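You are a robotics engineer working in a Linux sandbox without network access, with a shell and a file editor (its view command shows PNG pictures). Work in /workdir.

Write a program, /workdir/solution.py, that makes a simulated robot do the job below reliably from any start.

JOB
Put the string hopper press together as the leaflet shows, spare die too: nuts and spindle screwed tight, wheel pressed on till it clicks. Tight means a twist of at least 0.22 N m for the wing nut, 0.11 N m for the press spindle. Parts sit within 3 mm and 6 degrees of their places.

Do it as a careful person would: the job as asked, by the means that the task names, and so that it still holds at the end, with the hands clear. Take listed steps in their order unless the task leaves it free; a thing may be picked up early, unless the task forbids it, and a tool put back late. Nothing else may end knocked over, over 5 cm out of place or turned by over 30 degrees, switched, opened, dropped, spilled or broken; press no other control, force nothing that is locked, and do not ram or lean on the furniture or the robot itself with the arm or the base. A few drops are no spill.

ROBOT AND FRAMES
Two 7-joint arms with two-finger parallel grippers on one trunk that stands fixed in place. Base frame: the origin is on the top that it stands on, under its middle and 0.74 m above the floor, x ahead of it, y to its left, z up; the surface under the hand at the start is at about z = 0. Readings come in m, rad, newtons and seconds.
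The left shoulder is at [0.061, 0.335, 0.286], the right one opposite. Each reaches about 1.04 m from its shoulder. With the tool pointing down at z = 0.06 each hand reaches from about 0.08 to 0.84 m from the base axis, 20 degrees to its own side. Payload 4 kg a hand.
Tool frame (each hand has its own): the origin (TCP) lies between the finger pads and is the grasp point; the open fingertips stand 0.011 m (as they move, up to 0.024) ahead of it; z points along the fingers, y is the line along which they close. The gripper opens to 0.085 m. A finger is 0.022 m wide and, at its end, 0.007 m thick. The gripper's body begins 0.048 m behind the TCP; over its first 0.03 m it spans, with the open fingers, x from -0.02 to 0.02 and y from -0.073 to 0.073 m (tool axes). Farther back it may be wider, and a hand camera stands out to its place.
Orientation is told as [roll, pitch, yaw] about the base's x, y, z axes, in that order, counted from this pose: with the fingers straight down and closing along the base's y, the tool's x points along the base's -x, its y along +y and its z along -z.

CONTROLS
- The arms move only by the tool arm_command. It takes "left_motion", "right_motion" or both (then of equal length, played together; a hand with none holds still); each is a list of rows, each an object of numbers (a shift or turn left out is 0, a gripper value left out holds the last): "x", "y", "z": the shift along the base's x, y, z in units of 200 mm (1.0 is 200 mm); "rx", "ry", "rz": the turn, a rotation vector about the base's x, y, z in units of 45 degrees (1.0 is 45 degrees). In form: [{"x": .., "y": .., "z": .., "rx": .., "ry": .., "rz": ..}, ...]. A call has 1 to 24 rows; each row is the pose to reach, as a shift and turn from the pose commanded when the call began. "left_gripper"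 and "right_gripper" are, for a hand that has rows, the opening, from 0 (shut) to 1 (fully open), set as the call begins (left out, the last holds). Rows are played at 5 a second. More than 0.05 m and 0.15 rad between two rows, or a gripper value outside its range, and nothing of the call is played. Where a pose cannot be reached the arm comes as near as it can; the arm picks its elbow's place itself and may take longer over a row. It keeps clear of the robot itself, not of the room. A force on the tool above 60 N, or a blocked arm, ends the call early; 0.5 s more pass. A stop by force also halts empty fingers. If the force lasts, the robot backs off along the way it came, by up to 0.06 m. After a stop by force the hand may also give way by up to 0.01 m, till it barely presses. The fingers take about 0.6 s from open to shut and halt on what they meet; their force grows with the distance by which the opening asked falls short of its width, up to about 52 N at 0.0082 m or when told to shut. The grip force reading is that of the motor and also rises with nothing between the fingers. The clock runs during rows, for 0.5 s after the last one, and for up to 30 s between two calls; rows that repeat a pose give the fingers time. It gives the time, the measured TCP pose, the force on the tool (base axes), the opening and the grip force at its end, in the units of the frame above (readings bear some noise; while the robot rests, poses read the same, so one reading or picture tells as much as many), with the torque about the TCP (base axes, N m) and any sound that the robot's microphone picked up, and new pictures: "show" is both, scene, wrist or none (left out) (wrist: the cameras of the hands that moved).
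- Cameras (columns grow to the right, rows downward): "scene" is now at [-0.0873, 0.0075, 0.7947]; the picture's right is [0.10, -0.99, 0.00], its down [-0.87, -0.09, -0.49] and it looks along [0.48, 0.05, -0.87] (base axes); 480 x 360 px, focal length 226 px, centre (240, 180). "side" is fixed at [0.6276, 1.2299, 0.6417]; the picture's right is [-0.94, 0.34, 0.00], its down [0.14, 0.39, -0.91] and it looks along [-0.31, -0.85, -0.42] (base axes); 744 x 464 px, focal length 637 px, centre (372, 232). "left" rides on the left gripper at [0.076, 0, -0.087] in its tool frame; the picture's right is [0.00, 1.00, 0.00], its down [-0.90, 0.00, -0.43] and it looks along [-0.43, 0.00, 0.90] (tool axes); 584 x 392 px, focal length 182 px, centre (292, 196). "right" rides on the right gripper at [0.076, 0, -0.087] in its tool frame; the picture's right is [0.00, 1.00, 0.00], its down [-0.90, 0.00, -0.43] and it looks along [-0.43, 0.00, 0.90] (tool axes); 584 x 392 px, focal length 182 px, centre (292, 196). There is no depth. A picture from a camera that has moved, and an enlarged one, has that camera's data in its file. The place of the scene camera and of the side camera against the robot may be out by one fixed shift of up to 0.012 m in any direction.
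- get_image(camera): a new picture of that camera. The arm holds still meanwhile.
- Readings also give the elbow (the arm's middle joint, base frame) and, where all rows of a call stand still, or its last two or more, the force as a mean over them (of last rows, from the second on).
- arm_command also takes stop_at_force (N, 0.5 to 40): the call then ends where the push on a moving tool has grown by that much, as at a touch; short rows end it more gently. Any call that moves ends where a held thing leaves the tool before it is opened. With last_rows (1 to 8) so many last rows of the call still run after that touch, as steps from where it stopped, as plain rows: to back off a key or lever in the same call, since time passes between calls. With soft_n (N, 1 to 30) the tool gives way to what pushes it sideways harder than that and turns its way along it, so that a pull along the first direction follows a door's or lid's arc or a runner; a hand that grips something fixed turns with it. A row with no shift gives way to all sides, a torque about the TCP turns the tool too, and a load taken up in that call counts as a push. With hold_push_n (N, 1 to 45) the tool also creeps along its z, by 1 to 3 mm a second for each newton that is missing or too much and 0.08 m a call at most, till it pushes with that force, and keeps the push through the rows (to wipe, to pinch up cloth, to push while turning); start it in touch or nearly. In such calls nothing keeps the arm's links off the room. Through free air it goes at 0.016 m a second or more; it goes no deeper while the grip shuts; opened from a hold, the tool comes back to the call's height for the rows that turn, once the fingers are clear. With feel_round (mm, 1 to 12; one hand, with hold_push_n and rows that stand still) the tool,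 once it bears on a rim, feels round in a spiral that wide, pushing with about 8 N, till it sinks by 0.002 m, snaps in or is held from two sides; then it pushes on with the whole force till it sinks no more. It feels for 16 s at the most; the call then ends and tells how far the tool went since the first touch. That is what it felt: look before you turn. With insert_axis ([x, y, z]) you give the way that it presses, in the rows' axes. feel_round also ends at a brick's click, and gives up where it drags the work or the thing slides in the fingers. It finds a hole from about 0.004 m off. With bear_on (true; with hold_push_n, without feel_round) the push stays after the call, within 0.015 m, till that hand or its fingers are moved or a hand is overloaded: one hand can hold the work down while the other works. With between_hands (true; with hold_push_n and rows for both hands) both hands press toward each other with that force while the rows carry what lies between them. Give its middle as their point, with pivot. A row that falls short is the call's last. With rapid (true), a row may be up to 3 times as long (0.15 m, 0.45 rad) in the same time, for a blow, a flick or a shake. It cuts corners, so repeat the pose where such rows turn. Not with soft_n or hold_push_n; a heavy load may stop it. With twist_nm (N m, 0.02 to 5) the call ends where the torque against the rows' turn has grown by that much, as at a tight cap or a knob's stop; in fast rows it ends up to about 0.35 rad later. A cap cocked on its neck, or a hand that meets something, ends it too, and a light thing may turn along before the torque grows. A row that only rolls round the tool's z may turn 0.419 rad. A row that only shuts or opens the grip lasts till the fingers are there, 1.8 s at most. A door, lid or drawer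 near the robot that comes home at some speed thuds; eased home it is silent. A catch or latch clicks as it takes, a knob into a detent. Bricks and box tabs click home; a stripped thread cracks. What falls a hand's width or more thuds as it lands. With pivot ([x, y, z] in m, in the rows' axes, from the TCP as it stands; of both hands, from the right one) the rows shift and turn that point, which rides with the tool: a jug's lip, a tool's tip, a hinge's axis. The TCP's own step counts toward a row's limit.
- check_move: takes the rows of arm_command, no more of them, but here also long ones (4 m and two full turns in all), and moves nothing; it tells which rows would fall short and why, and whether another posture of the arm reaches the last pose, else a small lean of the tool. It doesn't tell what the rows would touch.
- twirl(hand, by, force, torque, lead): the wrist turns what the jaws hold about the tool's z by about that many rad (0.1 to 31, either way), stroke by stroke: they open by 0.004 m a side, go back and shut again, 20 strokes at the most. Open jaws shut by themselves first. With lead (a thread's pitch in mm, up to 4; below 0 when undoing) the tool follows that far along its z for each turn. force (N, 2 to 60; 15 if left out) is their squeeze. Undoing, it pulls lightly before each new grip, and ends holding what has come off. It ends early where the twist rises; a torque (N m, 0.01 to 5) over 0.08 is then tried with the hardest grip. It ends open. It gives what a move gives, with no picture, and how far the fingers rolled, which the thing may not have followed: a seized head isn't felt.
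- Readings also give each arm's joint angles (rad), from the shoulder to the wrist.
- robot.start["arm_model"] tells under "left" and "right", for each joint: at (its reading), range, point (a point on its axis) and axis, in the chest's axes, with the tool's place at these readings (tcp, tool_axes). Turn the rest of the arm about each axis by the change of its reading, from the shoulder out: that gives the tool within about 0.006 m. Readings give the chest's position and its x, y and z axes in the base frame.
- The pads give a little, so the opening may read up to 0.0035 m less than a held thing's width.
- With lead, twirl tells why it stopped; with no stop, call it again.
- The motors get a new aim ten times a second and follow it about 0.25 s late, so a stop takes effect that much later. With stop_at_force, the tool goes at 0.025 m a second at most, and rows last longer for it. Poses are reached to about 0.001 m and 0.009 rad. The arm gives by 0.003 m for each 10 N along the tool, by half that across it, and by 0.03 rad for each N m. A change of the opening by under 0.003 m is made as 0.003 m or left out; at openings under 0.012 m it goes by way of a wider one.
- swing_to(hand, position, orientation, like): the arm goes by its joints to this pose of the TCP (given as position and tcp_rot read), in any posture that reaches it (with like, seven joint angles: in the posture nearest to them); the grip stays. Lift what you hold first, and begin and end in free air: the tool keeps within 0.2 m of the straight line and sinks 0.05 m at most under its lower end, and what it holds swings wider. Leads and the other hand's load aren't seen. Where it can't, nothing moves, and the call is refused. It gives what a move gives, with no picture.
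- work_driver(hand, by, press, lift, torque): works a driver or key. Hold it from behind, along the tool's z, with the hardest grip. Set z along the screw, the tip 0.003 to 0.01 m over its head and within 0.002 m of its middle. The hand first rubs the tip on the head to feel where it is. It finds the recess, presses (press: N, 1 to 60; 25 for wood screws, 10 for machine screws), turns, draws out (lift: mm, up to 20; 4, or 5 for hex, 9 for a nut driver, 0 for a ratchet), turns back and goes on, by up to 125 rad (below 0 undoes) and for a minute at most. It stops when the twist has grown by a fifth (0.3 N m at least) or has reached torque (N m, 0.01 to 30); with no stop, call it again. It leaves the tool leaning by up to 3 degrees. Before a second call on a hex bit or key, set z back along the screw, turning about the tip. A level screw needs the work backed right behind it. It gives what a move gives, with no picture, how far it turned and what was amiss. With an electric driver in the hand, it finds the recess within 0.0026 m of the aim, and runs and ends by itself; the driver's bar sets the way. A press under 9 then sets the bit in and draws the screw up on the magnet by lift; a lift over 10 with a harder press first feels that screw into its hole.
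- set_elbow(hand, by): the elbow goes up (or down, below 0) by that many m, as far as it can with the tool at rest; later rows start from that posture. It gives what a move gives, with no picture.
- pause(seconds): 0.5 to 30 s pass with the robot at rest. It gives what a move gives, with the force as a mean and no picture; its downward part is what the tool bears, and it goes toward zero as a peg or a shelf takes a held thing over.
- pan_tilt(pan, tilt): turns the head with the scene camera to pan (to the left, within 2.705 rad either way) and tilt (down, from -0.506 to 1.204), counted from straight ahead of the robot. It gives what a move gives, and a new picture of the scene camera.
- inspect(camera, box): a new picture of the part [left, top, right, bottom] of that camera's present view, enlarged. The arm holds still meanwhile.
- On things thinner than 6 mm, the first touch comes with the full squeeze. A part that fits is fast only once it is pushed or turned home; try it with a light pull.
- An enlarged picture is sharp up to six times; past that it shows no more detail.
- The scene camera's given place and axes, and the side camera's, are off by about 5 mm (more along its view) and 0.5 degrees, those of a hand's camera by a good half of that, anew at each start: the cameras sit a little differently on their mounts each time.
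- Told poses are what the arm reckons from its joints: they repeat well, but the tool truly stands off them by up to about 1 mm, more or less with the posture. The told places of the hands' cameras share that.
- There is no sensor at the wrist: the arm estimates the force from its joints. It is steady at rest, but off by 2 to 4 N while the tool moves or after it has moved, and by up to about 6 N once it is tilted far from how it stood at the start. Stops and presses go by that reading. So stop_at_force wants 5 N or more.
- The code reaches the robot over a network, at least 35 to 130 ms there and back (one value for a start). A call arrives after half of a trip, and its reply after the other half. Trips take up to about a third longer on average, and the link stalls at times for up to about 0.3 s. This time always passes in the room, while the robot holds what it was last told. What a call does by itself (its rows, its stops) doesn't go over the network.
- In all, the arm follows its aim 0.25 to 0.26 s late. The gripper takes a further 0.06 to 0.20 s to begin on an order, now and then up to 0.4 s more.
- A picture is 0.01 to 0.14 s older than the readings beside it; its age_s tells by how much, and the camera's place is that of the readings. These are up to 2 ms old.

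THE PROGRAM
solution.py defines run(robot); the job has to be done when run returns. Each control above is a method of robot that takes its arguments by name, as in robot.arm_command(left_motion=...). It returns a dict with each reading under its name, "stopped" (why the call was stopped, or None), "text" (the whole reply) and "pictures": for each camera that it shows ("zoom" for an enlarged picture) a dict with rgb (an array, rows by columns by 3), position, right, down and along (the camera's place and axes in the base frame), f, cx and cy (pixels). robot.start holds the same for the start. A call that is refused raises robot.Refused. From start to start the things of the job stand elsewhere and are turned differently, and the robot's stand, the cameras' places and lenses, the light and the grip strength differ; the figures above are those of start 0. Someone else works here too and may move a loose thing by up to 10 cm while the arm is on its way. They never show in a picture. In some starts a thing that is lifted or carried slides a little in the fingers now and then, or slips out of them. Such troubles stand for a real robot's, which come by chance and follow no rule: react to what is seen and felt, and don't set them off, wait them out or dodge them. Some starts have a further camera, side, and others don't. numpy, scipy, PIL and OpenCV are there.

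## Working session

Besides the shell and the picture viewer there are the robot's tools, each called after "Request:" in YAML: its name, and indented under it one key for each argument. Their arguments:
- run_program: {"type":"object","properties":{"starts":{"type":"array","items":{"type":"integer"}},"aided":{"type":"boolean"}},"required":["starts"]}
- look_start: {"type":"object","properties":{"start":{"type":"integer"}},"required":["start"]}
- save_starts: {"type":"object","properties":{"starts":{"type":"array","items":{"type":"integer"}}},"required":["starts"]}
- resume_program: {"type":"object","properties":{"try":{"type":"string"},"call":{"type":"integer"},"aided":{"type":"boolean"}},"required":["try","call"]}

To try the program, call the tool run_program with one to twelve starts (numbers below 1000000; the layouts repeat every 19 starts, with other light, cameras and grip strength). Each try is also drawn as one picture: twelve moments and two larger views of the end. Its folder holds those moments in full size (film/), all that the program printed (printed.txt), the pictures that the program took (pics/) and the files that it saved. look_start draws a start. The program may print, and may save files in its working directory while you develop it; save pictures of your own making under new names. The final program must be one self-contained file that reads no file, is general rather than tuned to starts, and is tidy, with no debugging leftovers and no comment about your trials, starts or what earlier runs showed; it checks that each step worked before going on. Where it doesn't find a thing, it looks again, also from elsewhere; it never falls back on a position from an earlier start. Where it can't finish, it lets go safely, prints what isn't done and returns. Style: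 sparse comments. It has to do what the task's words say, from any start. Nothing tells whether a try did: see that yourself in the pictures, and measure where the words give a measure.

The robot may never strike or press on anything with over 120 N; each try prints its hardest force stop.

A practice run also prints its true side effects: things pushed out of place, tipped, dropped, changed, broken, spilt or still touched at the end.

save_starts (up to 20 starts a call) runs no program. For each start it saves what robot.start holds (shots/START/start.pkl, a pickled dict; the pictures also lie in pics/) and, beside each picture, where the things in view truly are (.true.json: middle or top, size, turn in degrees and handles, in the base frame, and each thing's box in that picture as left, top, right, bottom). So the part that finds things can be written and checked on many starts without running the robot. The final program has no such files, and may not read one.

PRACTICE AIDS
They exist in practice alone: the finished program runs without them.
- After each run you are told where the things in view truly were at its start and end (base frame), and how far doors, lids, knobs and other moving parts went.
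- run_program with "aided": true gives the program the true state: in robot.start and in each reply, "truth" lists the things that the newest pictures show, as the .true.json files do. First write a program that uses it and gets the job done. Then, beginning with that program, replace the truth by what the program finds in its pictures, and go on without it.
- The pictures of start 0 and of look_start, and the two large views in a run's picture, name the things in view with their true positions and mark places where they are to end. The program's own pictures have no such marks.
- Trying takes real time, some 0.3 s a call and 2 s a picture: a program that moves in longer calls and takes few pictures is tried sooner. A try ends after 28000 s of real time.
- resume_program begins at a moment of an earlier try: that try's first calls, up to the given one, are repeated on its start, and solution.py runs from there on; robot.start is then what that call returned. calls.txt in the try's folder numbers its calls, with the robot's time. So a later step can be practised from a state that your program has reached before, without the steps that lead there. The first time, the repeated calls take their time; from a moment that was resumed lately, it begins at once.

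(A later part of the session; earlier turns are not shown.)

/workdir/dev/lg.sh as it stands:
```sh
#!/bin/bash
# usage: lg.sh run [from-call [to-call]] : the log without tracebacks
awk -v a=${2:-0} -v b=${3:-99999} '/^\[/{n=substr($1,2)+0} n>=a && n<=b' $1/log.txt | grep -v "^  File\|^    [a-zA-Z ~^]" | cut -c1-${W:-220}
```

```bash
cd /workdir; cat dev/src/40_vision.py dev/src/45_search.py
```

```text
# ------------------------------------------------------------------ vision

HUES = {"red": (-15, 10, 0.45), "copper": (8, 30, 0.42), "wood": (20, 44, 0.3), "brass": (31, 75, 0.38), "blue": (190, 230, 0.3)}


class View:
    """A picture from a hand's camera."""

    def __init__(self, picture, arm):
        self.arm, self.rgb = arm, np.ascontiguousarray(picture["rgb"])
        self.f, self.centre = picture["f"], np.array([picture["cx"], picture["cy"]]) - 0.5
        axes = np.array([picture["right"], picture["down"], picture["along"]]).T
        self.told = frame(picture["position"], turn(rotvec(axes)))
        self.robot = arm.robot_in_sight()

    @property
    def pose(self):
        return self.told @ self.arm.camera_error

    @cached_property
    def image(self):
        return cv2.GaussianBlur(self.rgb.astype(np.float32), (0, 0), 0.7)

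    def project(self, points):
        local = carry(inverse(self.pose), points)
        return self.centre + self.f * local[..., :2] / np.maximum(local[..., 2:], 1e-3), local

    def contains(self, uv, border=3):
        return ((uv > border) & (uv < np.array(self.rgb.shape[1::-1]) - 1 - border)).all(-1)

    def sees(self, points, things=()):
        eye = self.pose[:3, 3]
        seen = self.contains(self.project(points)[0]) & ~behind(self.robot, points, eye)
        for thing in things:
            if seen.any():
                seen[seen] = ~thing.blocks(points[seen], eye)
        return seen

    def outline(self, thing, others=(), spacing=4.0):
        """The thing's visible edges: points, their pixels, the pixels' normals and the normal shift per metre."""
        eye = self.pose[:3, 3]
        step = max(spacing * norm(thing.middle - eye) / self.f, 0.8 * MM)
        points, tangents = thing.shape.edges(carry(inverse(thing.pose), eye), step)
        points, tangents = carry(thing.pose, points), tangents @ thing.pose[:3, :3].T
        seen = self.sees(points, [thing, *others]) & (norm(np.cross(unit(points - eye), tangents)) > 0.25)
        points, tangents = points[seen], tangents[seen]
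        uv, local = self.project(points)
        ways = unit(self.project(points + 1e-4 * tangents)[0] - uv)
        normals = np.c_[-ways[:, 1], ways[:, 0]]
        slopes = np.c_[normals, -(normals * local[:, :2]).sum(1) / local[:, 2]] * self.f / local[:, 2:]
        return points, uv, normals, slopes @ self.pose[:3, :3].T

    def crossings(self, uv, normals, half):
        """Strength (0 to 1) and offset of the edges that cross each normal within half pixels."""
        across, aside = np.arange(-half - 2, half + 3), np.arange(-2, 3)
        at = (uv[:, None, None] + across[:, None, None] * normals[:, None, None]
              + aside[:, None] * (normals[:, ::-1] * [1, -1])[:, None, None]).astype(np.float32)
        colours = cv2.remap(self.image, at.reshape(len(uv), -1, 2), None, cv2.INTER_LINEAR, borderMode=cv2.BORDER_REPLICATE)
        colours = colours.reshape(len(uv), len(across), len(aside), 3)
        steps = colours[:, 2:] - colours[:, :-2]
        slope = norm(steps.mean(2))
        ragged = norm(steps.std(2))[:, 1:-1]
        before, peak, after = slope[:, :-2], slope[:, 1:-1], slope[:, 2:]
        floor = self.grain + 0.03 * colours[:, 2:-2].mean((2, 3)) + 1.5 * ragged
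        strength = np.where((peak > before) & (peak >= after), peak ** 2 / (peak ** 2 + floor ** 2), 0)
        return strength, across[2:-2] + 0.5 * (after - before) / np.maximum(2 * peak - before - after, 1e-6) * (strength > 0)

    @cached_property
    def grain(self):
        return 2.0 + 2.5 * np.median(norm(self.image[::4, 2::4] - self.image[::4, :-2:4]))

    def onto(self, uv, height):
        """Where the pixels' rays meet the level plane at that height."""
        rays = np.c_[(uv - self.centre) / self.f, np.ones(len(uv))] @ self.pose[:3, :3].T
        return self.pose[:3, 3] + rays * (height - self.pose[2, 3]) / np.minimum(rays[:, 2:], -1e-3)

    def brush(self, width):
        """A square of pixels that is about so wide on the table."""
        distance = norm(self.onto(np.array([self.rgb.shape[1::-1]]) / 2, 0.02)[0] - self.pose[:3, 3])
        return np.ones((2 * int(np.clip(width * self.f / distance / 2, 1, 15)) + 1,) * 2, np.uint8)

    @cached_property
    def gradient(self):
        """Edge strength (0 to 1) and the direction across the edge at each pixel."""
        gx, gy = (cv2.Sobel(self.image, cv2.CV_32F, i, 1 - i) / 4 for i in (1, 0))
        a, b = (cv2.GaussianBlur(g.sum(2), (0, 0), 1) for g in (gx * gx - gy * gy, 2 * gx * gy))
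        power = np.hypot(a, b)
        return power / (power + (self.grain + 0.04 * self.image.mean(2)) ** 2), np.arctan2(b, a) / 2

    @cached_property
    def edge_maps(self):
        """Edge strength in each of twelve directions, widened a little."""
        strength, angle = self.gradient
        maps = [cv2.dilate(strength * np.cos(angle - k * np.pi / 12) ** 16, self.brush(3 * MM)) for k in range(12)]
        return np.pad(np.array(maps, np.float32)[:, 1:-1, 1:-1], ((0, 0), (1, 1), (1, 1)))

    @cached_property
    def colours(self):
        hue, saturation, _ = cv2.split(cv2.cvtColor(self.image / 255, cv2.COLOR_RGB2HSV))
        return {name: ((hue - lo) % 360 < hi - lo) & (saturation > least) for name, (lo, hi, least) in HUES.items()}

    def silhouette(self, points):
        mask = np.zeros(self.rgb.shape[:2], np.uint8)
        uv, local = self.project(points)
        if (local[:, 2] > 0.01).any():
            cv2.fillConvexPoly(mask, cv2.convexHull(np.round(uv[local[:, 2] > 0.01]).astype(np.int32)), 1)
        return mask

    def unexplained(self, things):
        """Pixels of edges that belong neither to the things nor to the robot."""
        known = np.zeros(self.rgb.shape[:2], np.uint8)
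        for thing in things:
            if thing.shape in (MAT, FIXTURES, STAND):
                u, v = np.round(self.outline(thing, spacing=3)[1]).astype(int).T
                known[v, u] = 1
            else:
                known |= self.silhouette(thing.points)
        strange = (self.gradient[0] > 0.55) & (cv2.dilate(known, self.brush(10 * MM)) == 0)
        strange[strange] = self.sees(self.onto(np.argwhere(strange)[:, ::-1], -0.04))
        return strange


@dataclass
class Fit:
    thing: Thing
    score: float = 0.0
    count: int = 0
    information: np.ndarray = None


def spread(shift, tilt, axes=np.eye(3), lever=np.zeros(3)):
    """How far a pose may be off, in mm and degrees along the given axes; lever leads from the pivot to its middle."""
    freedom = np.kron(np.eye(2), axes) * np.r_[np.broadcast_to(shift, 3) * MM, np.broadcast_to(tilt, 3) * DEG]
    freedom[:3, 3:] = np.cross(freedom[3:, 3:].T, lever).T
    return freedom


def fit(thing, views, freedom, others=(), reach=5 * MM, rounds=3):
    """Move the thing, within freedom, so that its edges fall on those in the views."""
    rng = np.random.default_rng(0)
    about, u, result = thing.middle, np.zeros(6), Fit(thing)
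    for stage in range(rounds):
        now = Thing(thing.shape, twisted(thing.pose, freedom @ u, about))
        outlines = [(v, *o) for v in views if v for o in [v.outline(now, others)] if len(o[0]) > 3]
        if not outlines:
            return Fit(now)
        slopes = np.concatenate([o[4] for o in outlines])
        scale = norm(slopes)
        half = int(np.clip(np.median(scale) * reach, 4, 70))
        strength, offset = map(np.concatenate, zip(*(v.crossings(uv, n, half) for v, _, uv, n, _ in outlines)))
        rates = np.c_[slopes, np.cross(np.concatenate([o[1] for o in outlines]) - now.middle, slopes)]
        J, fine = rates @ freedom, np.maximum(0.7, 0.15 * MM * scale)[:, None]
        width, starts = max(half / 7, 0.8), np.zeros((1, 6))
        if stage == 0:
            blurred = np.minimum(ndimage.gaussian_filter1d(strength, width, axis=1) * width * 2.5, 1)
            blurred = np.pad(blurred, ((0, 0), (1, 1)), constant_values=blurred.mean())
            tries = np.r_[starts, rng.uniform(-2, 2, (1200, 6)) * rng.uniform(0.3, 1, (1200, 1))]
            some = np.arange(0, len(J), 1 + len(J) // 300)
            cells = np.clip(np.round(tries @ J[some].T).astype(int) + half + 1, 0, 2 * half + 2)
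            starts = np.r_[starts, tries[np.argsort(-blurred[some, cells].mean(1))[:7]]]
        keep = np.argsort(-strength, axis=1)[:, :8]
        strength, offset = np.take_along_axis(strength, keep, 1), np.take_along_axis(offset, keep, 1)
        best = -np.inf
        for du in starts:
            for sigma in np.geomspace(1.2 * width, 0.5, 10):
                sigma = np.maximum(sigma, fine)
                weights = strength * np.exp(-0.5 * ((offset - (J @ du)[:, None]) / sigma) ** 2)
                total = weights.sum(1) + 1e-12
                trust = total / (total + 0.25) / (2 * sigma[:, 0]) ** 2
                du = np.linalg.solve(J.T @ (trust[:, None] * J) + np.eye(6),
                                     J.T @ (trust * (weights * offset).sum(1) / total) - u)
            score = (strength * np.exp(-0.5 * ((offset - (J @ du)[:, None]) / (1.3 * fine)) ** 2)).max(1).mean()
            merit = score - 0.002 * ((u + du) ** 2).sum()
            if merit > best:
                best, chosen = merit, (du, score, rates.T @ (trust[:, None] * rates))
        u, reach = u + chosen[0], min(reach, 1.2 * MM)
        result = Fit(Thing(thing.shape, twisted(thing.pose, freedom @ u, about)), chosen[1], len(J), chosen[2])
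    return result


def calibrate(arm, stand, views):
    """Set where the arm's camera truly sits, from views of the stand with the hand turned; the stand's pose."""
    for reach, freedom in ((9 * MM, spread(4, 0.7)), (3 * MM, spread(1, 0.3))):
        fits = [fit(stand, [v], freedom, reach=reach) for v in views]
        seen = [(v.told, inverse(v.pose) @ f.thing.pose, f) for v, f in zip(views, fits) if f.score > 0.25]
        if len(seen) < 2:
            raise Setback("the stand was not seen well enough to calibrate a camera")
        slop = spread(0.25, 0.04) ** 2
        weights = [np.linalg.inv(np.linalg.cholesky(np.linalg.inv(f.information + np.eye(6)) + slop)) for *_, f in seen]

        def unpack(x):
            return frame(x[:3], turn(x[3:6])), twisted(stand.pose, np.r_[x[6:8], 0, 0, 0, x[8]], stand.middle)

        def misses(x):
            error, pose = unpack(x)
            rows = [x[:3] / (5 * MM), x[3:6] / (0.5 * DEG)]
            for (told, relative, _), weight in zip(seen, weights):
                T = told @ error @ relative
                rows.append(weight @ np.r_[carry(T, STAND.middle) - carry(pose, STAND.middle), rotvec(T[:3, :3] @ pose[:3, :3].T)])
            return np.concatenate(rows)

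        solution = least_squares(misses, np.zeros(9), x_scale=1e-3, loss="soft_l1", f_scale=2)
        arm.camera_error, pose = unpack(solution.x)
        stand = Thing(STAND, pose)
    return stand



# ---------------------------------------------------------- finding things

FOUND, SURE = 0.24, 0.5
ROLLERS = (SHORT_SPACER, LONG_SPACER, BARREL, PISTON, SPINDLE, NUT)


def find_plate(shape, colour, views, height, keep=lambda points: points):
    """The rectangular thing whose top, at that height, is the largest patch of its colour."""
    cell, corner = 4 * MM, np.array([-0.1, -0.9])
    ground = np.zeros((250, 450), np.uint8)
    for view in views:
        points = keep(view.onto(np.argwhere(view.colours[colour])[::2, ::-1], height))
        cells = ((points[:, :2] - corner) / cell).astype(int)
        ground[tuple(cells[((cells >= 0) & (cells < ground.shape)).all(1)].T)] = 1
    ground = cv2.morphologyEx(cv2.morphologyEx(ground, cv2.MORPH_CLOSE, np.ones((3, 3))), cv2.MORPH_OPEN, np.ones((7, 7)))
    patches, count = ndimage.label(ground)
    if not count:
        raise Setback(f"the {shape.name} was not seen")
    sizes = np.bincount(patches.ravel())
    sizes[0] = 0
    chosen = sizes > (0.1 if shape is MAT else 0.99) * sizes.max()
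    middle, _, angle = cv2.minAreaRect(np.argwhere(chosen[patches]).astype(np.float32))
    at = np.r_[corner + (np.array(middle) + 0.5) * cell, MAT_TOP]
    guesses = [Thing(shape, frame(at, turn((angle + quarter) * DEG * Z))) for quarter in (0, 90, 180, 270)]
    guesses = [g for g in guesses if shape is not MAT or g.pose[0, 0] > 0.7]
    best = max((fit(g, views, spread((7, 7, 3), (0, 0, 2)), reach=0.02) for g in guesses), key=lambda f: f.score)
    if best.score < 0.2:
        raise Setback(f"the {shape.name} was not recognised")
    best.thing.pose[2, 3] = MAT_TOP
    return best.thing


def headroom(thing, supports):
    """How far the thing could sink before it lay on one of the supports or on the table."""
    supports = [t for t in supports if t.shape in (MAT, FIXTURES, STAND)]
    points = thing.points
    lowest = points[:, 2].min()
    points = points[points[:, 2] < lowest + 0.03]
    points = points[::1 + len(points) // 200]
    levels = np.arange(0.06, -0.0005, -0.001)
    balls = np.concatenate([points + (levels - lowest)[:, None, None] * Z, np.zeros((len(levels), len(points), 1))], -1)
    touching = gap_to(supports, balls, 0.002) < -0.3 * MM
    return lowest - (levels[touching].max() + 0.001 if touching.any() else 0)


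def attitudes(shape, any_way):
    """Orientations in which the shape is likely to lie, or all."""
    def round_about(tilt, rolls):
        arc = np.pi if (shape.order == 2 and tilt == 0) or (shape.reversible and tilt == 90) else 2 * np.pi
        n = max(1, int(arc * shape.radius * max(abs(np.sin(tilt * DEG)), shape.order == 2) / 0.006))
        return [turn(arc * i / n * Z) @ turn(tilt * DEG * X) @ turn(roll * DEG * Z) for i in range(n) for roll in rolls]

    rolls = {NUT: range(0, 180, 30), WHEEL: (0, 22)}.get(shape, (0,))
    if any_way:
        return [R for tilt in range(0, 91 if shape.reversible else 181, 15) for R in round_about(tilt, rolls)]
    if shape in ROLLERS:
        tilts = {BARREL: (0, 90, 180), SPINDLE: (90,)}.get(shape, (0, 90))
        return [R for tilt in tilts for R in round_about(tilt, (0,))]
    return [R for tilt in ((0,) if shape.order == 2 else (0, 18)) for R in round_about(tilt, rolls)]


def hunt(shape, spot, view, maps, supports, any_way):
    """Rough poses near the spot where the shape's edges match the view's edge maps, with their scores."""
    reach, guesses = 0.8 * shape.radius + 0.012, []
    steps = np.arange(-reach, reach, 0.003)
    shifts = np.stack(np.meshgrid(steps, steps), -1).reshape(-1, 2).astype(np.float32)
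    shifts = shifts[norm(shifts) < reach]
    _, rows, columns = maps.shape
    for R in attitudes(shape, any_way):
        thing = Thing.about(shape, spot, R)
        thing.pose[2, 3] += MAT_TOP - thing.points[:, 2].min()
        points, uv, normals, _ = view.outline(thing, spacing=6)
        if len(points) > 12:
            points, uv, normals = (a[::1 + len(points) // 80] for a in (points, uv, normals))
            ways = np.round(np.arctan2(normals[:, 1], normals[:, 0]) * 12 / np.pi).astype(np.int32) % 12
            slopes = (view.project(points + 0.01 * np.eye(3)[:2, None])[0] - uv).astype(np.float32) * 100
            u, v = (np.clip(shifts @ slopes[..., i] + (uv[:, i] + 0.5).astype(np.float32), 0, size - 1).astype(np.int32)
                    for i, size in enumerate((columns, rows)))
            scores = maps.take((ways * rows + v) * columns + u).mean(1)
            guesses.append((scores.max(), Thing(shape, shifted(thing.pose, np.r_[shifts[scores.argmax()], 0]))))
    distinct = []
    for score, thing in sorted(guesses, key=lambda g: -g[0]):
        if len(distinct) < 4 and all(angle_between(thing.axis, t.axis) > 16 * DEG for _, t in distinct):
            ray = thing.middle - view.pose[:3, 3]
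            thing.pose[:3, 3] -= ray / ray[2] * headroom(thing, supports)
            distinct.append((score, thing))
    return distinct


def refine(thing, views, others, shift=3.0, tilt=6.0):
    """Fit a part that lies loose; where it rests square on a level support, it is held to that."""
    twist, supports = 10.0 if thing.shape.order else 0.0, others
    others = [t for t in others if t.shape is not MAT]
    axes = thing.pose[:3, :3]
    freedom = spread((shift, shift, min(shift, 2.5)), 0)
    freedom[3:, 3:] = axes * np.array([tilt, tilt, twist / (5 if thing.shape.radius > 0.06 else 1)]) * DEG
    free = fit(thing, views, freedom, others, reach=(2 * shift + 2) * MM)
    axis = free.thing.axis
    standing = abs(axis[2]) > 0.7
    if not standing and not thing.shape.order:
        side = unit(np.cross(Z, axis))
        free.thing = Thing.about(thing.shape, free.thing.middle, np.c_[side, np.cross(axis, side), axis])
    square = np.sign(axis[2]) * Z if standing else unit(axis * [1, 1, 0])
    if angle_between(axis, square) < 25 * DEG:
        level = Thing.about(thing.shape, free.thing.middle, swing_between(axis, square) @ free.thing.pose[:3, :3])
        sink = headroom(level, supports)
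        level.pose[2, 3] -= sink
        freedom = spread((1, 1, 0.5), (0, 0, 2 * (not standing or thing.shape.order > 0)))
        freedom[3:, 3] = square * twist / 2 * DEG * (not standing)
        held = fit(level, views, freedom, others, reach=3 * MM, rounds=2)
        if abs(sink) < 8 * MM and held.score > free.score - (0.15 if angle_between(axis, square) < 4 * DEG else 0.05):
            return held
    return free


def colour_share(colour, points, views):
    masks = [(view, view.silhouette(points) > 0) for view in views]
    return sum(view.colours[colour][mask].sum() for view, mask in masks) / max(sum(mask.sum() for _, mask in masks), 1)


def has_its_colour(thing, views):
    shares = {colour: colour_share(colour, thing.points, views) for colour in ("red", "copper", "wood", "brass")}
    if thing.shape.colour in shares:
        return shares[thing.shape.colour] > 0.2
    return max(shares.values()) < 0.25 or shares["red"] > 0.25


def novelty(thing, views, strange, others):
    """The share of the thing's outline that lies on edges nothing else accounts for."""
    hits = [strange[v][tuple(np.round(v.outline(thing, others)[1][:, ::-1]).astype(int).T)] for v in views]
    return np.concatenate(hits).mean()


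def overlap(a, b):
    return norm(a.middle - b.middle) < a.shape.radius + b.shape.radius and (
        min(a.distance(b.points).min(), b.distance(a.points).min()) < -2 * MM
        or norm(a.middle - b.middle) < 0.01)


def find_parts(wanted, views, known, within, any_way=False):
    """Fits, best first, of the wanted shapes to what the views show beside the known things."""
    wanted, finds, tried = list(wanted), [], []
    strange = {v: v.unexplained(known) for v in views}
    while wanted and len(tried) < 40:
        clouds = {v: v.onto(np.argwhere(strange[v])[::3, ::-1], 0.02) for v in views}
        area = np.concatenate([3 * (norm(c - v.pose[:3, 3]) / v.f / MM) ** 2 for v, c in clouds.items()])
        points = np.concatenate(list(clouds.values()))
        keep = within(points) & np.all([norm(points - spot) > 0.022 for spot in tried], 0)
        points, area = points[keep], area[keep]
        near = cdist(points[::1 + len(points) // 400], points) < 0.025
        if not len(points) or (near @ area).max() < 150:
            break
        spot = points[near[(near @ area).argmax()]].mean(0)
        tried.append(spot)
        close = sorted((v for v in views if v.sees(spot[None])[0]), key=lambda v: norm(v.project(spot)[0] / v.rgb.shape[1::-1] - 0.5))
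        if not close:
            continue
        patch = spot + 0.02 * np.array([heading(a) for a in range(6)])
        maps = close[0].edge_maps * (0.5 + 0.5 * cv2.dilate(np.float32(strange[close[0]]), close[0].brush(7 * MM)))
        shapes = [s for s in dict.fromkeys(wanted) if s.colour not in HUES or colour_share(s.colour, patch, close) > 0.04]
        guesses = sorted((g for s in shapes for g in hunt(s, spot, close[0], maps, known, any_way)), key=lambda g: -g[0])
        guesses = [t for score, t in guesses if score > 0.35 and has_its_colour(t, close)]
        others = known + [f.thing for f in finds]
        fits = [refine(t, close, others) for t in guesses[:10]]
        fits = [f for f in fits if f.score > FOUND and f.count > 30 and abs(headroom(f.thing, known)) < 0.008 + 0.05 * any_way
                and has_its_colour(f.thing, close) and novelty(f.thing, close, strange, others) > 0.3
                and not any(overlap(f.thing, t) for t in others if t.shape in KIT or t.shape is SOCKET)]
        if fits:
            best = max(fits, key=lambda f: (f.score - 0.12) * sum((strange[v] * v.silhouette(f.thing.points)).sum() for v in close))
            finds.append(best)
            tried.pop()
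            strange = {v: strange[v] & v.unexplained([best.thing]) for v in views}
            if best.score > SURE:
                wanted.remove(best.thing.shape)
    return sorted(finds, key=lambda f: -f.score)
```

```bash
cd /workdir; cat dev/show.py | head -40; python3 dev/show.py runs/038_start49 2 232_spacer 235 237 19 2>&1 | tail -3; ls runs/038_start49/v | sort -n | head -16 | tr '\n' ' '
```

```text
# usage: show.py run cols item...   item = fit name (e.g. 45_die[:k]) or view number
exec(open('/workdir/dev/off.py').read())
SHAPES={s.name:s for s in list(globals().values()) if isinstance(s,Shape)}
def loadview(run,n):
    z=pickle.load(open(f'{run}/v/{n}.pkl','rb')); z['rgb']=cv2.imdecode(z['rgb'],1)[...,::-1]; a=fake(); a[z['hand']].camera_error=z['error']; return mkview(z,a)
TH=lambda p:Thing(SHAPES[p[0]],p[1])
if __name__=='__main__':
    run,cols=sys.argv[1],int(sys.argv[2]); ims=[]
    for it in sys.argv[3:]:
        if it.isdigit(): ims.append(loadview(run,it).rgb); continue
        it,_,k=it.partition(':'); d=pickle.load(open(f'{run}/f/{it}.pkl','rb'))
        for n in (d['views'] if not k else [d['views'][int(k)]]):
            v=loadview(run,n); o=list(map(TH,d['others']))
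            v2=draw(v,[TH(d['after'])],o); ims.append(v2)
    sheet(ims,cols,'/workdir/pics/a.png')
    z=pickle.load(open(f'{run}/v/{n}.pkl','rb')); z['rgb']=cv2.imdecode(z['rgb'],1)[...,::-1]; a=fake(); a[z['hand']].camera_error=z['error']; return mkview(z,a)
                  ~~~~^^^^^^^^^^^^^^^^^^^^^^^^^
FileNotFoundError: [Errno 2] No such file or directory: 'runs/038_start49/v/19.pkl'
4.pkl 6.pkl 8.pkl 12.pkl 14.pkl 16.pkl 18.pkl 21.pkl 24.pkl 28.pkl 31.pkl 34.pkl 39.pkl 41.pkl 46.pkl 50.pkl 
```

```bash
cd /workdir; cat dev/src/10_shapes.py
```

```text
# ------------------------------------------------------------------ shapes

class Solid:
    """A body made from a polygon, with a distance field of that polygon."""

    def __init__(self, polygon, pose):
        self.polygon = np.array(polygon, float) * MM
        self.pose, self.unpose = pose, inverse(pose)
        self.sides = list(zip(self.polygon, np.roll(self.polygon, -1, 0)))
        ways = unit(np.roll(self.polygon, -1, 0) - self.polygon)
        self.corners = self.polygon[(ways * np.roll(ways, 1, 0)).sum(1) < np.cos(25 * DEG)]

    @cached_property
    def field(self):
        lo, hi = self.polygon.min(0) - 0.02, self.polygon.max(0) + 0.02
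        cell = max((hi - lo).max() / 500, 0.2 * MM)
        grid = np.stack(np.meshgrid(*(np.arange(a, b + cell, cell) for a, b in zip(lo, hi)), indexing="ij"), -1)
        gap, inside = np.full(grid.shape[:2], np.inf), np.zeros(grid.shape[:2], bool)
        for a, b in self.sides:
            rel, side = grid - a, b - a
            if isinstance(self, Prism) or a[0] > 0 or b[0] > 0:
                share = np.clip(rel @ side / (side @ side), 0, 1)
                gap = np.minimum(gap, norm(rel - share[..., None] * side))
            if side[1]:
                crosses = (rel[..., 1] < 0) != (rel[..., 1] < side[1])
                inside ^= crosses & (rel[..., 0] + 1e-9 < rel[..., 1] * side[0] / side[1])
        return lo, cell, np.where(inside, -gap, gap)

    def planar(self, u, v):
        lo, cell, field = self.field
        i, j = (u - lo[0]) / cell, (v - lo[1]) / cell
        ci, cj = np.clip(i, 0, field.shape[0] - 1), np.clip(j, 0, field.shape[1] - 1)
        return field[(ci + 0.5).astype(int), (cj + 0.5).astype(int)] + cell * np.hypot(i - ci, j - cj)

    def blocks(self, points, eye):
        """Whether this body lies between each point and the eye."""
        points, eye = carry(self.unpose, points), carry(self.unpose, eye)
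        rays = unit(eye - points)
        slopes = 1 / np.where(np.abs(rays) < 1e-9, 1e-9, rays)
        a, b = (self.box[0] - points) * slopes, (self.box[1] - points) * slopes
        near = np.maximum(np.minimum(a, b).max(1), 0)
        far = np.minimum(np.maximum(a, b).min(1), norm(eye - points))
        hit = far > near
        if hit.any():
            t = near[hit, None] + (far - near)[hit, None] * np.linspace(0.1, 0.98, 28) ** 1.5
            hit[hit] = self.distance(points[hit, None] + t[..., None] * rays[hit, None]).min(1) < -0.25 * MM
        return hit


class Lathe(Solid):
    """A (radius, height) profile in mm, counterclockwise, revolved about z."""

    def __init__(self, profile, at=(0, 0, 0)):
        super().__init__(profile, frame(np.array(at) * MM))
        r, (z0, z1) = self.polygon[:, 0].max(), (self.polygon[:, 1].min(), self.polygon[:, 1].max())
        self.box = np.array([[-r, -r, z0], [r, r, z1]])

    def distance(self, p):
        return self.planar(np.hypot(p[..., 0], p[..., 1]), p[..., 2])

    def creases(self, step):
        for r, z in self.corners[self.corners[:, 0] > 0]:
            a = np.linspace(0, 2 * np.pi, max(8, int(2 * np.pi * r / step)), endpoint=False)
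            yield np.c_[r * np.cos(a), r * np.sin(a), z + 0 * a], np.c_[-np.sin(a), np.cos(a), 0 * a]

    def contours(self, eye, step):
        for (r0, z0), (r1, z1) in self.sides:
            if z1 - z0 > 1.6 * MM:
                cosine = (r0 + (r1 - r0) / (z1 - z0) * (eye[2] - z0)) / max(np.hypot(*eye[:2]), 1e-9)
                for sign in (-1, 1) if abs(cosine) < 1 else ():
                    out = heading(np.arctan2(eye[1], eye[0]) + sign * np.arccos(cosine))
                    yield line(r0 * out + z0 * Z, r1 * out + z1 * Z, step)


class Prism(Solid):
    """An outline in mm, drawn out from z0 to z1."""

    def __init__(self, outline, z0, z1, pose=np.eye(4)):
        super().__init__(outline, pose)
        self.box = np.c_[[self.polygon.min(0), self.polygon.max(0)], [z0 * MM, z1 * MM]]

    def distance(self, p):
        flat = self.planar(p[..., 0], p[..., 1])
        high = np.maximum(self.box[0, 2] - p[..., 2], p[..., 2] - self.box[1, 2])
        return np.minimum(np.maximum(flat, high), 0) + np.hypot(np.maximum(flat, 0), np.maximum(high, 0))

    def contours(self, eye, step):
        return ()

    def creases(self, step):
        z0, z1 = self.box[:, 2]
        for a, b in self.sides:
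            for z in (z0, z1):
                yield line(np.r_[a, z], np.r_[b, z], step)
        for a in self.corners if z1 - z0 > 6 * MM else ():
            yield line(np.r_[a, z0], np.r_[a, z1], step)


def line(a, b, step):
    points = along(a, b, step)
    return points, np.tile(unit(b - a), (len(points), 1))


def block(x0, x1, y0, y1, z0, z1):
    return Prism([(x0, y0), (x1, y0), (x1, y1), (x0, y1)], z0, z1)


def sleeve(bore, outer, z0, z1, chamfer, at=(0, 0, 0)):
    c = chamfer
    return Lathe([(bore + c, z0), (outer, z0), (outer, z1), (bore + c, z1), (bore, z1 - c), (bore, z0 + c)], at)


def rod(radius, z0, z1, at):
    return Lathe([(0, z0), (radius, z0), (radius, z1), (0, z1)], at)


class Shape:
    """Solids in a part's own frame: z is up and 0 at its foot, as it is fitted.

    order is its symmetry about z, 0 for round things; a reversible one is the same upside down.
    """

    def __init__(self, name, solids, colour=None, order=0, reversible=False):
        self.name, self.solids, self.colour, self.order = name, solids, colour, order
        self.reversible = reversible
        self.cloud = self.edges(np.array([1.0, 0, 0]), 3 * MM)[0]
        self.box = np.array([self.cloud.min(0), self.cloud.max(0)])
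        self.middle = self.box.mean(0) * ([1, 1, 1] if order == 1 else Z)
        self.height = self.box[1, 2]
        self.radius = norm(self.cloud - self.middle).max()

    @cache
    def creases(self, step):
        runs = [(carry(s.pose, p), t @ s.pose[:3, :3].T) for s in self.solids for p, t in s.creases(step)]
        return tuple(map(np.concatenate, zip(*runs)))

    def edges(self, eye, step):
        """Points and directions, about step apart, of the creases and of the contours as seen from eye."""
        runs = [(carry(s.pose, p), t @ s.pose[:3, :3].T) for s in self.solids for p, t in s.contours(carry(s.unpose, eye), step)]
        return tuple(map(np.concatenate, zip(self.creases(1.15 ** round(np.log(step) / np.log(1.15))), *runs)))

    def alike(self, steps=24):
        """The moves that leave the shape looking the same."""
        n = self.order or steps
        moves = np.array([spin(2 * np.pi * i / n) for i in range(n)])
        over = frame(self.height * Z, turn(np.pi * Y))
        return np.r_[moves, over @ moves] if self.reversible else moves

    @cached_property
    def balls(self):
        """A row of balls (x, y, z, radius) that covers the shape."""
        size = np.ptp(self.box, axis=0)
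        way = np.eye(3)[size.argmax()] * size.max() / 2
        centres = along(self.middle - way, self.middle + way, np.median(size) / 2)
        gaps = norm(self.cloud[:, None] - centres)
        owner = gaps.argmin(1)
        return np.c_[centres, [gaps[owner == i, i].max(initial=0.01) for i in range(len(centres))]]


UPRIGHT_PLANE = frame(R=turn(90 * DEG * X))
POST_X, POST_Y, PLATE_TOP = 80, 30, 18
SPARE_AT = (-60, -50)
POST = [(0, 18), (5.95, 18), (5.95, 162), (3.9, 165.3), (3.9, 181), (3.05, 182), (0, 182)]
CUP = [(0, 0), (25.9, 0), (25.9, 12), (29.5, 12), (29.5, 17.7), (23.4, 17.7), (22.5, 16.8), (22.5, 2.8), (0, 2.8)]
WING = [(8.5, 2.6), (11.9, 3.1), (20.8, 14.1), (19.4, 21.1), (16.8, 23), (11.4, 21.8), (6.3, 12)]
LOBES = [(27.6 + 1.2 * np.cos(8 * a)) * heading(a)[:2] for a in np.arange(64) * np.pi / 32]

STAND = Shape("press stand", [
    block(-109.3, 109.3, -89.3, 89.3, 6, PLATE_TOP),
    Lathe([(36.2, 18), (39.7, 18), (39.7, 23.8), (36.2, 23.8)], (0, POST_Y, 0)),
    Lathe([(27, 18), (30.7, 18), (30.7, 23.8), (27, 23.8)], (*SPARE_AT, 0)),
    Lathe(POST, (-POST_X, POST_Y, 0)), Lathe(POST, (POST_X, POST_Y, 0))], "red", 1)
DISH = Shape("catch dish", [
    Lathe([(0, 0), (34.4, 0), (34.4, 7.2), (50, 17.7), (49.7, 18.6), (33.6, 7.8), (33.6, 0.8), (0, 0.8)])], "steel")
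STAR_DIE = Shape("star die", [Lathe(CUP)], "copper")
NOODLE_DIE = Shape("noodle die", [Lathe(CUP)], "brass")
SHORT_SPACER = Shape("short spacer", [sleeve(6.5, 11, 0, 40, 1)], "steel", reversible=True)
LONG_SPACER = Shape("long spacer", [sleeve(6.5, 11, 0, 80, 1)], "steel", reversible=True)
BRACKET = Shape("barrel bracket", [
    sleeve(26.4, 35.9, 0, 12, 1.5), block(34, 70, -10.8, 10.8, 0, 12), block(-70, -34, -10.8, 10.8, 0, 12),
    sleeve(6.5, 12.9, 0, 12, 1.4, (POST_X, 0, 0)), sleeve(6.5, 12.9, 0, 12, 1.4, (-POST_X, 0, 0))], "red", 2)
BARREL = Shape("barrel", [
    Lathe([(18.3, 0), (20.8, 0), (21.8, 1), (21.8, 14), (25.35, 14), (25.35, 62), (19.7, 62), (18.4, 60.7)])], "brass")
PISTON = Shape("piston", [
    Lathe([(0, 0), (16.7, 0), (17.7, 1), (17.7, 36), (25.4, 36), (25.4, 50), (0, 50)]), rod(9, 49, 51.5, (0, 0, 0))], "wood")
BRIDGE = Shape("top bridge", [
    sleeve(5, 14.9, 0, 16, 1.2), block(11, 71, -9.8, 9.8, 0, 16), block(-71, -11, -9.8, 9.8, 0, 16),
    sleeve(6.4, 12.9, 0, 16, 1.4, (POST_X, 0, 0)), sleeve(6.4, 12.9, 0, 16, 1.4, (-POST_X, 0, 0))], "red", 2)
NUT = Shape("wing nut", [
    Lathe([(4.4, 0), (8.9, 0), (8.9, 12), (4.4, 12)]),
    Prism(WING, -1.8, 1.8, UPRIGHT_PLANE), Prism(WING, -1.8, 1.8, spin(np.pi) @ UPRIGHT_PLANE)], "brass", 2)
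SPINDLE = Shape("press spindle", [
    Lathe([(0, 0), (3.3, 0), (4.2, 1), (4.2, 36), (14.9, 36), (14.9, 52), (3.75, 52), (3.75, 63.3), (3.05, 64), (0, 64)])], "steel")
WHEEL = Shape("hand wheel", [Prism(LOBES, 0, 14), Lathe([(0, 14), (23.8, 14), (19.8, 18), (0, 18)])], "black", 8)
SOCKET = Shape("socket", [Lathe([(4.8, 0), (11.9, 0), (11.9, 20.5), (6.1, 20.5), (4.8, 19.2)])])
SOCKET_AT = (-45, -200, 0)
MAT = Shape("mat", [block(-169.3, 169.3, -439.3, 439.3, -10, 0)], order=1)
FIXTURES = Shape("fixtures", [
    *(rod(6, 0, 12, (x, y, 0)) for x in (-120, -45) for y in (172, 234)),
    *(block(91, 139, y - 5, y + 5, 0, 12) for y in (-342, -238)),
    *(block(6, 44, y - 5, y + 5, 0, 12) for y in (-327, -253))], order=1)
LEAFLET = Shape("leaflet", [Prism([(180, -10), (390, -10), (390, 260), (325, 260)], -225, 225, UPRIGHT_PLANE)], order=1)
WALL = Shape("wall", [block(385, 600, -1200, 1200, -10, 1200), block(310, 390, 560, 1200, 100, 1200)], order=1)
UNEXPLORED = Shape("unexplored", [block(130, 750, -800, 800, 0, 200), block(690, 750, -800, 800, 0, 900)], order=1)
MAT_TOP = 0.01
KIT = {BRACKET: 1, BRIDGE: 1, DISH: 1, STAR_DIE: 1, NOODLE_DIE: 1, BARREL: 1, PISTON: 1, WHEEL: 1, SPINDLE: 1,
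       LONG_SPACER: 2, SHORT_SPACER: 2, NUT: 2}


@dataclass(eq=False)
class Thing:
    shape: Shape
    pose: np.ndarray

    @classmethod
    def about(cls, shape, middle, R):
        return cls(shape, frame(middle - R @ shape.middle, R))

    @property
    def middle(self):
        return carry(self.pose, self.shape.middle)

    @property
    def axis(self):
        return self.pose[:3, 2]

    @property
    def points(self):
        return carry(self.pose, self.shape.cloud)

    @property
    def bounds(self):
        half = np.abs(self.pose[:3, :3]) @ np.ptp(self.shape.box, axis=0) / 2
        return self.middle - half, self.middle + half

    def distance(self, points):
        local = carry(inverse(self.pose), points)
        return np.min([s.distance(carry(s.unpose, local)) for s in self.shape.solids], 0)

    def blocks(self, points, eye):
        hidden = np.zeros(len(points), bool)
        rays = unit(points - eye)
        near = norm(np.cross(self.middle - eye, rays)) < self.shape.radius
        if near.any():
            back = inverse(self.pose)
            local, eye = carry(back, points[near]), carry(back, eye)
            hidden[near] = np.any([s.blocks(local, eye) for s in self.shape.solids], 0)
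        return hidden
```

```bash
cd /workdir; python3 dev/show.py runs/038_start49 2 232_spacer 235 14 16 2>&1 | tail -3
```

```text
(no output)
```

View /workdir/pics/a.png

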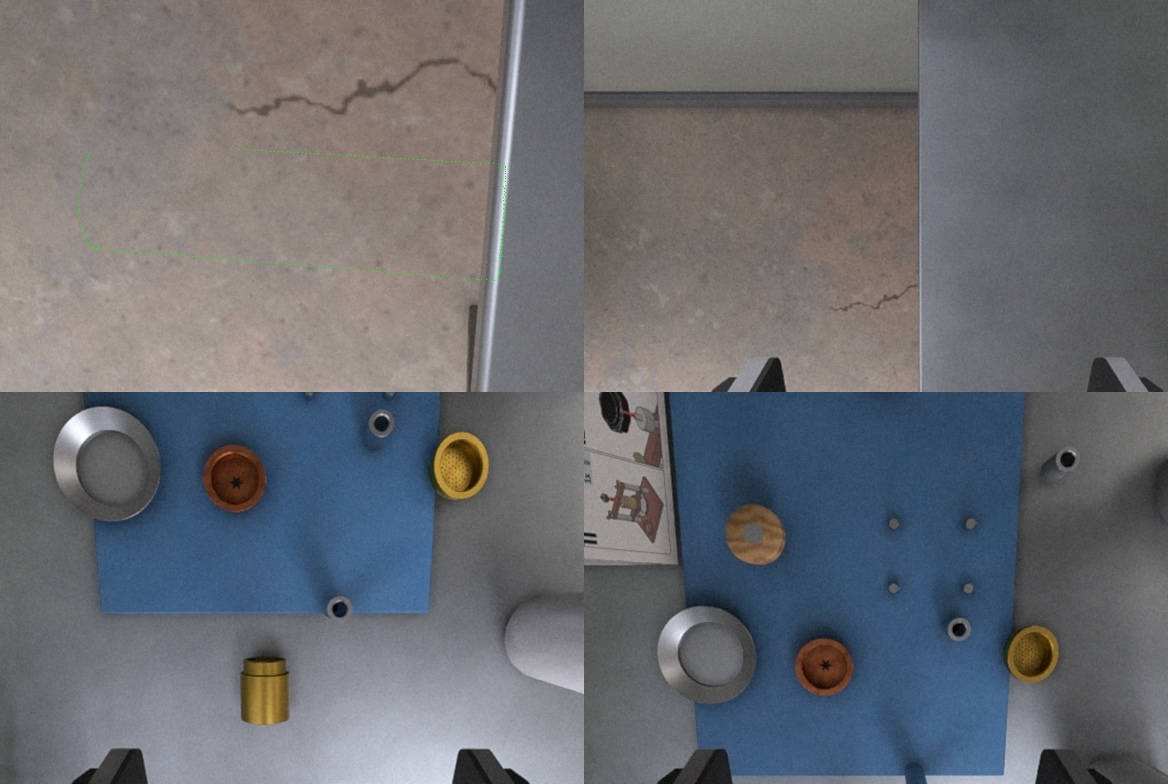

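```bash
cd /workdir; W=190 dev/lg.sh runs/038_start51 568 625 | grep -av "swing \|gripper"; W=190 dev/lg.sh runs/038_start51 | grep -a "STOP" | grep -av "changed by as much\|twist\|torque" | head
```

```text
[568 t=980]     arm_c r [ 0.  0.  0. -0.  0. -4.]  -> [254.7  11.  201.7] F [1.4 0.3 0.3] T [-3.  9. 84.] o 17.2 ff 40.9 j7 -1.569  
[569 t=981] TWIST 0.55
[570 t=984]     arm_c r [ 0.3  0.1 60.   0.   0.   0. ] {'stop_at_force': 12} -> [255.6  10.8 261.8] F [ 1.1 -1.5  0.3] T [21.  8. -6.] o 50.4 ff 0.1 j7 -1.508  
[571 t=984] upright wing nut score 0.55 n 303 d [ 0.  -0.2  0.2] foot 166.2 yaw 44 tilt 0.0
[571 t=984] ==== STEP 13 press spindle
[571 t=984] plan press spindle cpu 0.5 from [ 225.5 -235.6   22.3] to top bridge [329.8  39.8 160.9] left 2.65 w 30 z [-0.94, 0.0, -0.34] at [14.8  0.  49.4]
[577 t=998] sight_loose press spindle [577] score 0.21 n 383 d [ 4.5 -2.9 -7.7] r [ 3.7 -3.8 -1.3] at [ 230.1 -238.5   14.6] tilt 80.6
[577 t=998] !!!! SETBACK the press spindle is not where it was seen
[584 t=1012] update hand wheel [582, 584] score 0.72 n 335 d [-0.1  0.  -0.5] r [ 0.6 -0.  -0.1] at [ 170.3 -141.5   15.1] tilt 12.6
[584 t=1012] update press spindle [582, 584] score 0.54 n 180 d [ 0.5 -6.2  2.5] r [ 10.  -10.8  -3.3] at [ 226.  -241.8   24.8] tilt 90.0
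[584 t=1012] find_parts [] [582, 584] cpu 0
[584 t=1012] ==== STEP 13 press spindle
[584 t=1012] plan press spindle cpu 0.4 from [ 226.  -241.8   24.8] to top bridge [329.8  39.8 160.9] left 3.71 w 30 z [-1.0, 0.0, -0.0] at [15.8  0.  44. ]
[590 t=1024] sight_loose press spindle [590] score 0.35 n 352 d [ 0.6 -1.  -0.2] r [-0.   0.   0.4] at [ 226.6 -242.8   24.6] tilt 90.0
[591 t=1026]     arm_c l [  0.6  -1.1 -39.8  -0.1   0.1   0.5] {'stop_at_force': 9} -> [ 217.4 -250.6   60.7] F [-0.5 -0.8  0.1] T [ 8. -9.  2.] o 46.3 ff 0.0 j7 1.452  
[592 t=1026] sight_loose press spindle [592] score 0.31 n 346 d [-0.7  0.2 -0. ] r [-0.   0.   0.5] at [ 225.8 -242.5   24.5] tilt 90.0
[592 t=1026] !!!! SETBACK the press spindle is not where it was seen
[599 t=1038] update hand wheel [597, 599] score 0.63 n 333 d [-0.1  0.1  0.3] r [-0.1 -0.1  0.2] at [ 170.2 -141.4   15.4] tilt 12.7
[599 t=1038] update press spindle [597, 599] score 0.48 n 178 d [-0.5  1.   0.4] r [-0.   0.  -0.5] at [ 226.  -241.7   25. ] tilt 90.0
[599 t=1038] find_parts ['press spindle'] [597, 599] cpu 1 
  found      press spindle 0.48 [ 226.1 -241.7   25. ] tilt 90
[599 t=1038] ==== STEP 13 press spindle
[599 t=1038] plan press spindle cpu 0.3 from [ 226.1 -241.7   25. ] to top bridge [329.8  39.8 160.9] left 3.90 w 30 z [-1.0, 0.0, -0.0] at [18.8  0.  44. ]
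[605 t=1050] sight_loose press spindle [605] score 0.35 n 352 d [ 0.  -1.6 -0.4] r [-0.   0.   0.5] at [ 226.1 -243.3   24.6] tilt 90.0
[606 t=1053]     arm_c l [  0.3  -1.8 -39.6  -0.    0.2   0.3] {'stop_at_force': 9} -> [ 218.  -251.8   64. ] F [ 0.1 -0.3  1.9] T [21.  5. -9.] o 46.3 ff 0.0 j7 1.461  
[607 t=1053] sight_loose press spindle [607] score 0.31 n 344 d [-0.   0.9 -0.5] r [ 0.  -0.   0.7] at [ 226.1 -242.4   24.1] tilt 90.0
[607 t=1053] !!!! SETBACK the press spindle is not where it was seen
[614 t=1064] update hand wheel [612, 614] score 0.67 n 333 d [0.9 0.4 1.3] r [-0.  -0.3 -0.2] at [ 171.1 -141.    16.7] tilt 13.0
[614 t=1064] update press spindle [612, 614] score 0.46 n 178 d [0.8 2.3 0.5] r [-0.   0.  -0.3] at [ 226.8 -241.    25.2] tilt 90.0
[614 t=1064] find_parts ['press spindle'] [612, 614] cpu 1 
  found      press spindle 0.46 [ 226.9 -241.    25.2] tilt 90
[614 t=1064] ==== STEP 13 press spindle
[614 t=1064] plan press spindle cpu 0.3 from [ 226.9 -241.    25.2] to top bridge [329.8  39.8 160.9] left 5.20 w 30 z [-1.0, 0.0, -0.0] at [15.8  0.  44. ]
[620 t=1076] sight_loose press spindle [620] score 0.35 n 352 d [-0.3 -1.8 -0.4] r [-0.  -0.   0.4] at [ 226.6 -242.7   24.7] tilt 90.0
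[621 t=1079]     arm_c l [ -0.4  -1.9 -40.3  -0.    0.    0.5] {'stop_at_force': 9} -> [ 217.7 -250.5   60.7] F [-0.3 -0.7  3. ] T [  8.   9. -30.] o 46.3 ff 0.1 j7 1.454  
[622 t=1079] sight_loose press spindle [622] score 0.33 n 346 d [-0.7  0.3 -0.2] r [-0.   0.   0.5] at [ 225.9 -242.4   24.5] tilt 90.0
[622 t=1079] !!!! SETBACK the press spindle is not where it was seen
[426 t=713]     arm_c r [0 0 0 0 0 0] {'right_gripper': 0.0} -> [ 257.1 -220.4   43.8] F [3.6 2.3 0.4] T [-39.  61.  20.] o 0.0 ff 33.5 j7 0.508 STOP stopped in row 1 (right hand): the force
```

```bash
cd /workdir; W=260 dev/lg.sh runs/038_start51 415 440 | grep -av "swing "; python3 dev/show.py runs/038_start51 2 590_spindle 592_spindle $(ls runs/038_start51/f | grep nut | sort -n | awk -F_ '$1>=420 && $1<=427' | sed 's/.pkl//' | head -2)
```

```text
[415 t=691] upright wing nut score 0.50 n 267 d [-0.4  0.1 -0.1] foot 164.2 yaw 44 tilt 0.0
[415 t=691] ==== STEP 12 wing nut
[415 t=691] plan wing nut cpu 2.0 from [ 241.8 -210.1   19. ] to press stand [255.   11.8 184.8] right 3.34 w 12 z [-0.28, -0.87, -0.42] at [22.7 18.2 28. ]
[416 t=694]     arm_c r [0 0 0 0 0 0] {'right_gripper': 0.353} -> [ 282.7 -673.8  358. ] F [ 0.5  0.7 -0.7] T [-13.  22.  23.] o 29.9 ff 0.1 j7 -2.306  
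[419 t=704] sight_loose wing nut [419] score 0.56 n 293 d [-4.2  1.2 -1. ] r [  5.  -15.5  -0.6] at [ 237.6 -208.9   18. ] tilt 90.0
[420 t=708]     arm_c r [-29.7  10.  -29.3   5.1 -15.3  -0.4] {'stop_at_force': 9} -> [ 260.5 -228.2   61. ] F [ 2.4  1.6 -1. ] T [-15.  57.  15.] o 29.9 ff 0.1 j7 0.318  
[421 t=708] sight_loose wing nut [421] score 0.63 n 221 d [-0.   0.5 -0. ] r [-0.2  0.5  0.4] at [ 237.6 -208.4   17.9] tilt 90.0
[422 t=709]     arm_c r [ -2.4   9.  -18.9  -0.3   0.1  -0.1] {'stop_at_force': 9} -> [ 260.5 -223.9   54.2] F [1.1 2.7 3.1] T [-37.  -8.  16.] o 29.9 ff 0.1 j7 0.447  
[423 t=710]     arm_c r [ -2.4   4.7 -12.1  -0.3   0.1  -0.2]  -> [ 260.8 -221.9   49.7] F [4.3 2.9 6.6] T [-42.  28.  30.] o 30.4 ff 0.1 j7 0.438  
[424 t=711]     arm_c r [-2.7  2.7 -7.6  0.1 -0.4 -0.2]  -> [ 260.  -220.    47.7] F [4.7 2.6 4.8] T [-22.  35.  23.] o 30.4 ff 0.1 j7 0.471  
[425 t=712]     arm_c r [-1.9  0.8 -5.6 -0.1 -0.3 -0.1]  -> [ 258.8 -220.6   46.1] F [3.  3.  6.2] T [-36.  18.  10.] o 30.7 ff 0.0 j7 0.49  
[426 t=713]     arm_c r [0 0 0 0 0 0] {'right_gripper': 0.0} -> [ 257.1 -220.4   43.8] F [3.6 2.3 0.4] T [-39.  61.  20.] o 0.0 ff 33.5 j7 0.508 STOP stopped in row 1 (right hand): the force on the tool passed its limit at 60 N (the readings are from after the
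[427 t=714]     arm_c r [0 0 0 0 0 0] {'right_gripper': 0.353} -> [ 257.1 -220.7   45. ] F [3.  1.4 4.7] T [-18.  48.   0.] o 30.4 ff 0.0 j7 0.497  
[427 t=714] !!!! SETBACK the wing nut was not caught by the fingers
[428 t=716]     arm_c r [  5.7 -16.1  36.2   0.    0.    0. ] {'stop_at_force': 12} -> [ 263.3 -236.5   80.5] F [ 3.1  1.4 -0.6] T [-13.  43.   0.] o 29.9 ff 0.0 j7 0.257  
[429 t=717]     arm_c r [0 0 0 0 0 0] {'right_gripper': 1.0} -> [ 263.3 -236.5   80.3] F [ 3.1  1.4 -0.5] T [-12.  44.   1.] o 85.3 ff 0.1 j7 0.257  
[433 t=723] update hand wheel [431, 433] score 0.76 n 349 d [-0.8  1.   0.1] r [-0.3  0.3  0.1] at [ 170.4 -141.5   15.6] tilt 12.6
[433 t=723] update wing nut [431, 433] score 0.31 n 143 d [-1.4  3.9  0.9] r [-0.1  0.5 -4.3] at [ 236.1 -204.5   18.8] tilt 90.0
[433 t=723] update press spindle [431, 433] score 0.06 n 176 d [-3.3  0.5  0. ] r [-0.  -0.   3.9] at [ 247.  -259.6   24.9] tilt 90.0
[433 t=723] find_parts ['press spindle', 'wing nut'] [431, 433] cpu 4 
  found      wing nut 0.64 [ 231.8 -206.7   18.9] tilt 90 
  found      press spindle 0.57 [ 225.5 -235.6   22.3] tilt 75
[433 t=723] ==== STEP 12 wing nut
[433 t=723] plan wing nut cpu 2.6 from [ 231.8 -206.7   18.9] to mat [ 290.  -334.8   10. ] left 5.20 w 35 z [0.11, 0.98, 0.13] at [ -5.3 -19.4  10.4]
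[434 t=732]     arm_c l [0 0 0 0 0 0] {'left_gripper': 0.628} -> [260.  666.5 358. ] F [ 0.  -1.   1.2] T [ -1.  26. -15.] o 53.6 ff 0.2 j7 0.309  
[438 t=742] sight_loose wing nut [438] score 0.61 n 264 d [ 1.2 -0.1 -0.8] r [-2.4  2.1 -0.2] at [ 232.9 -206.8   18.1] tilt 90.0
[439 t=744]     arm_c l [ 11.1   3.6 -39.   -2.6   2.3  -0. ] {'stop_at_force': 9} -> [ 229.3 -204.    58.6] F [ 0.6 -0.5  0.7] T [15. 21.  1.] o 53.6 ff 0.1 j7 0.387  
[440 t=744] sight_loose wing nut [440] score 0.58 n 263 d [-0.1 -1.2  0.1] r [-0.   0.   0.5] at [ 232.9 -208.    18.2] tilt 90.0
```

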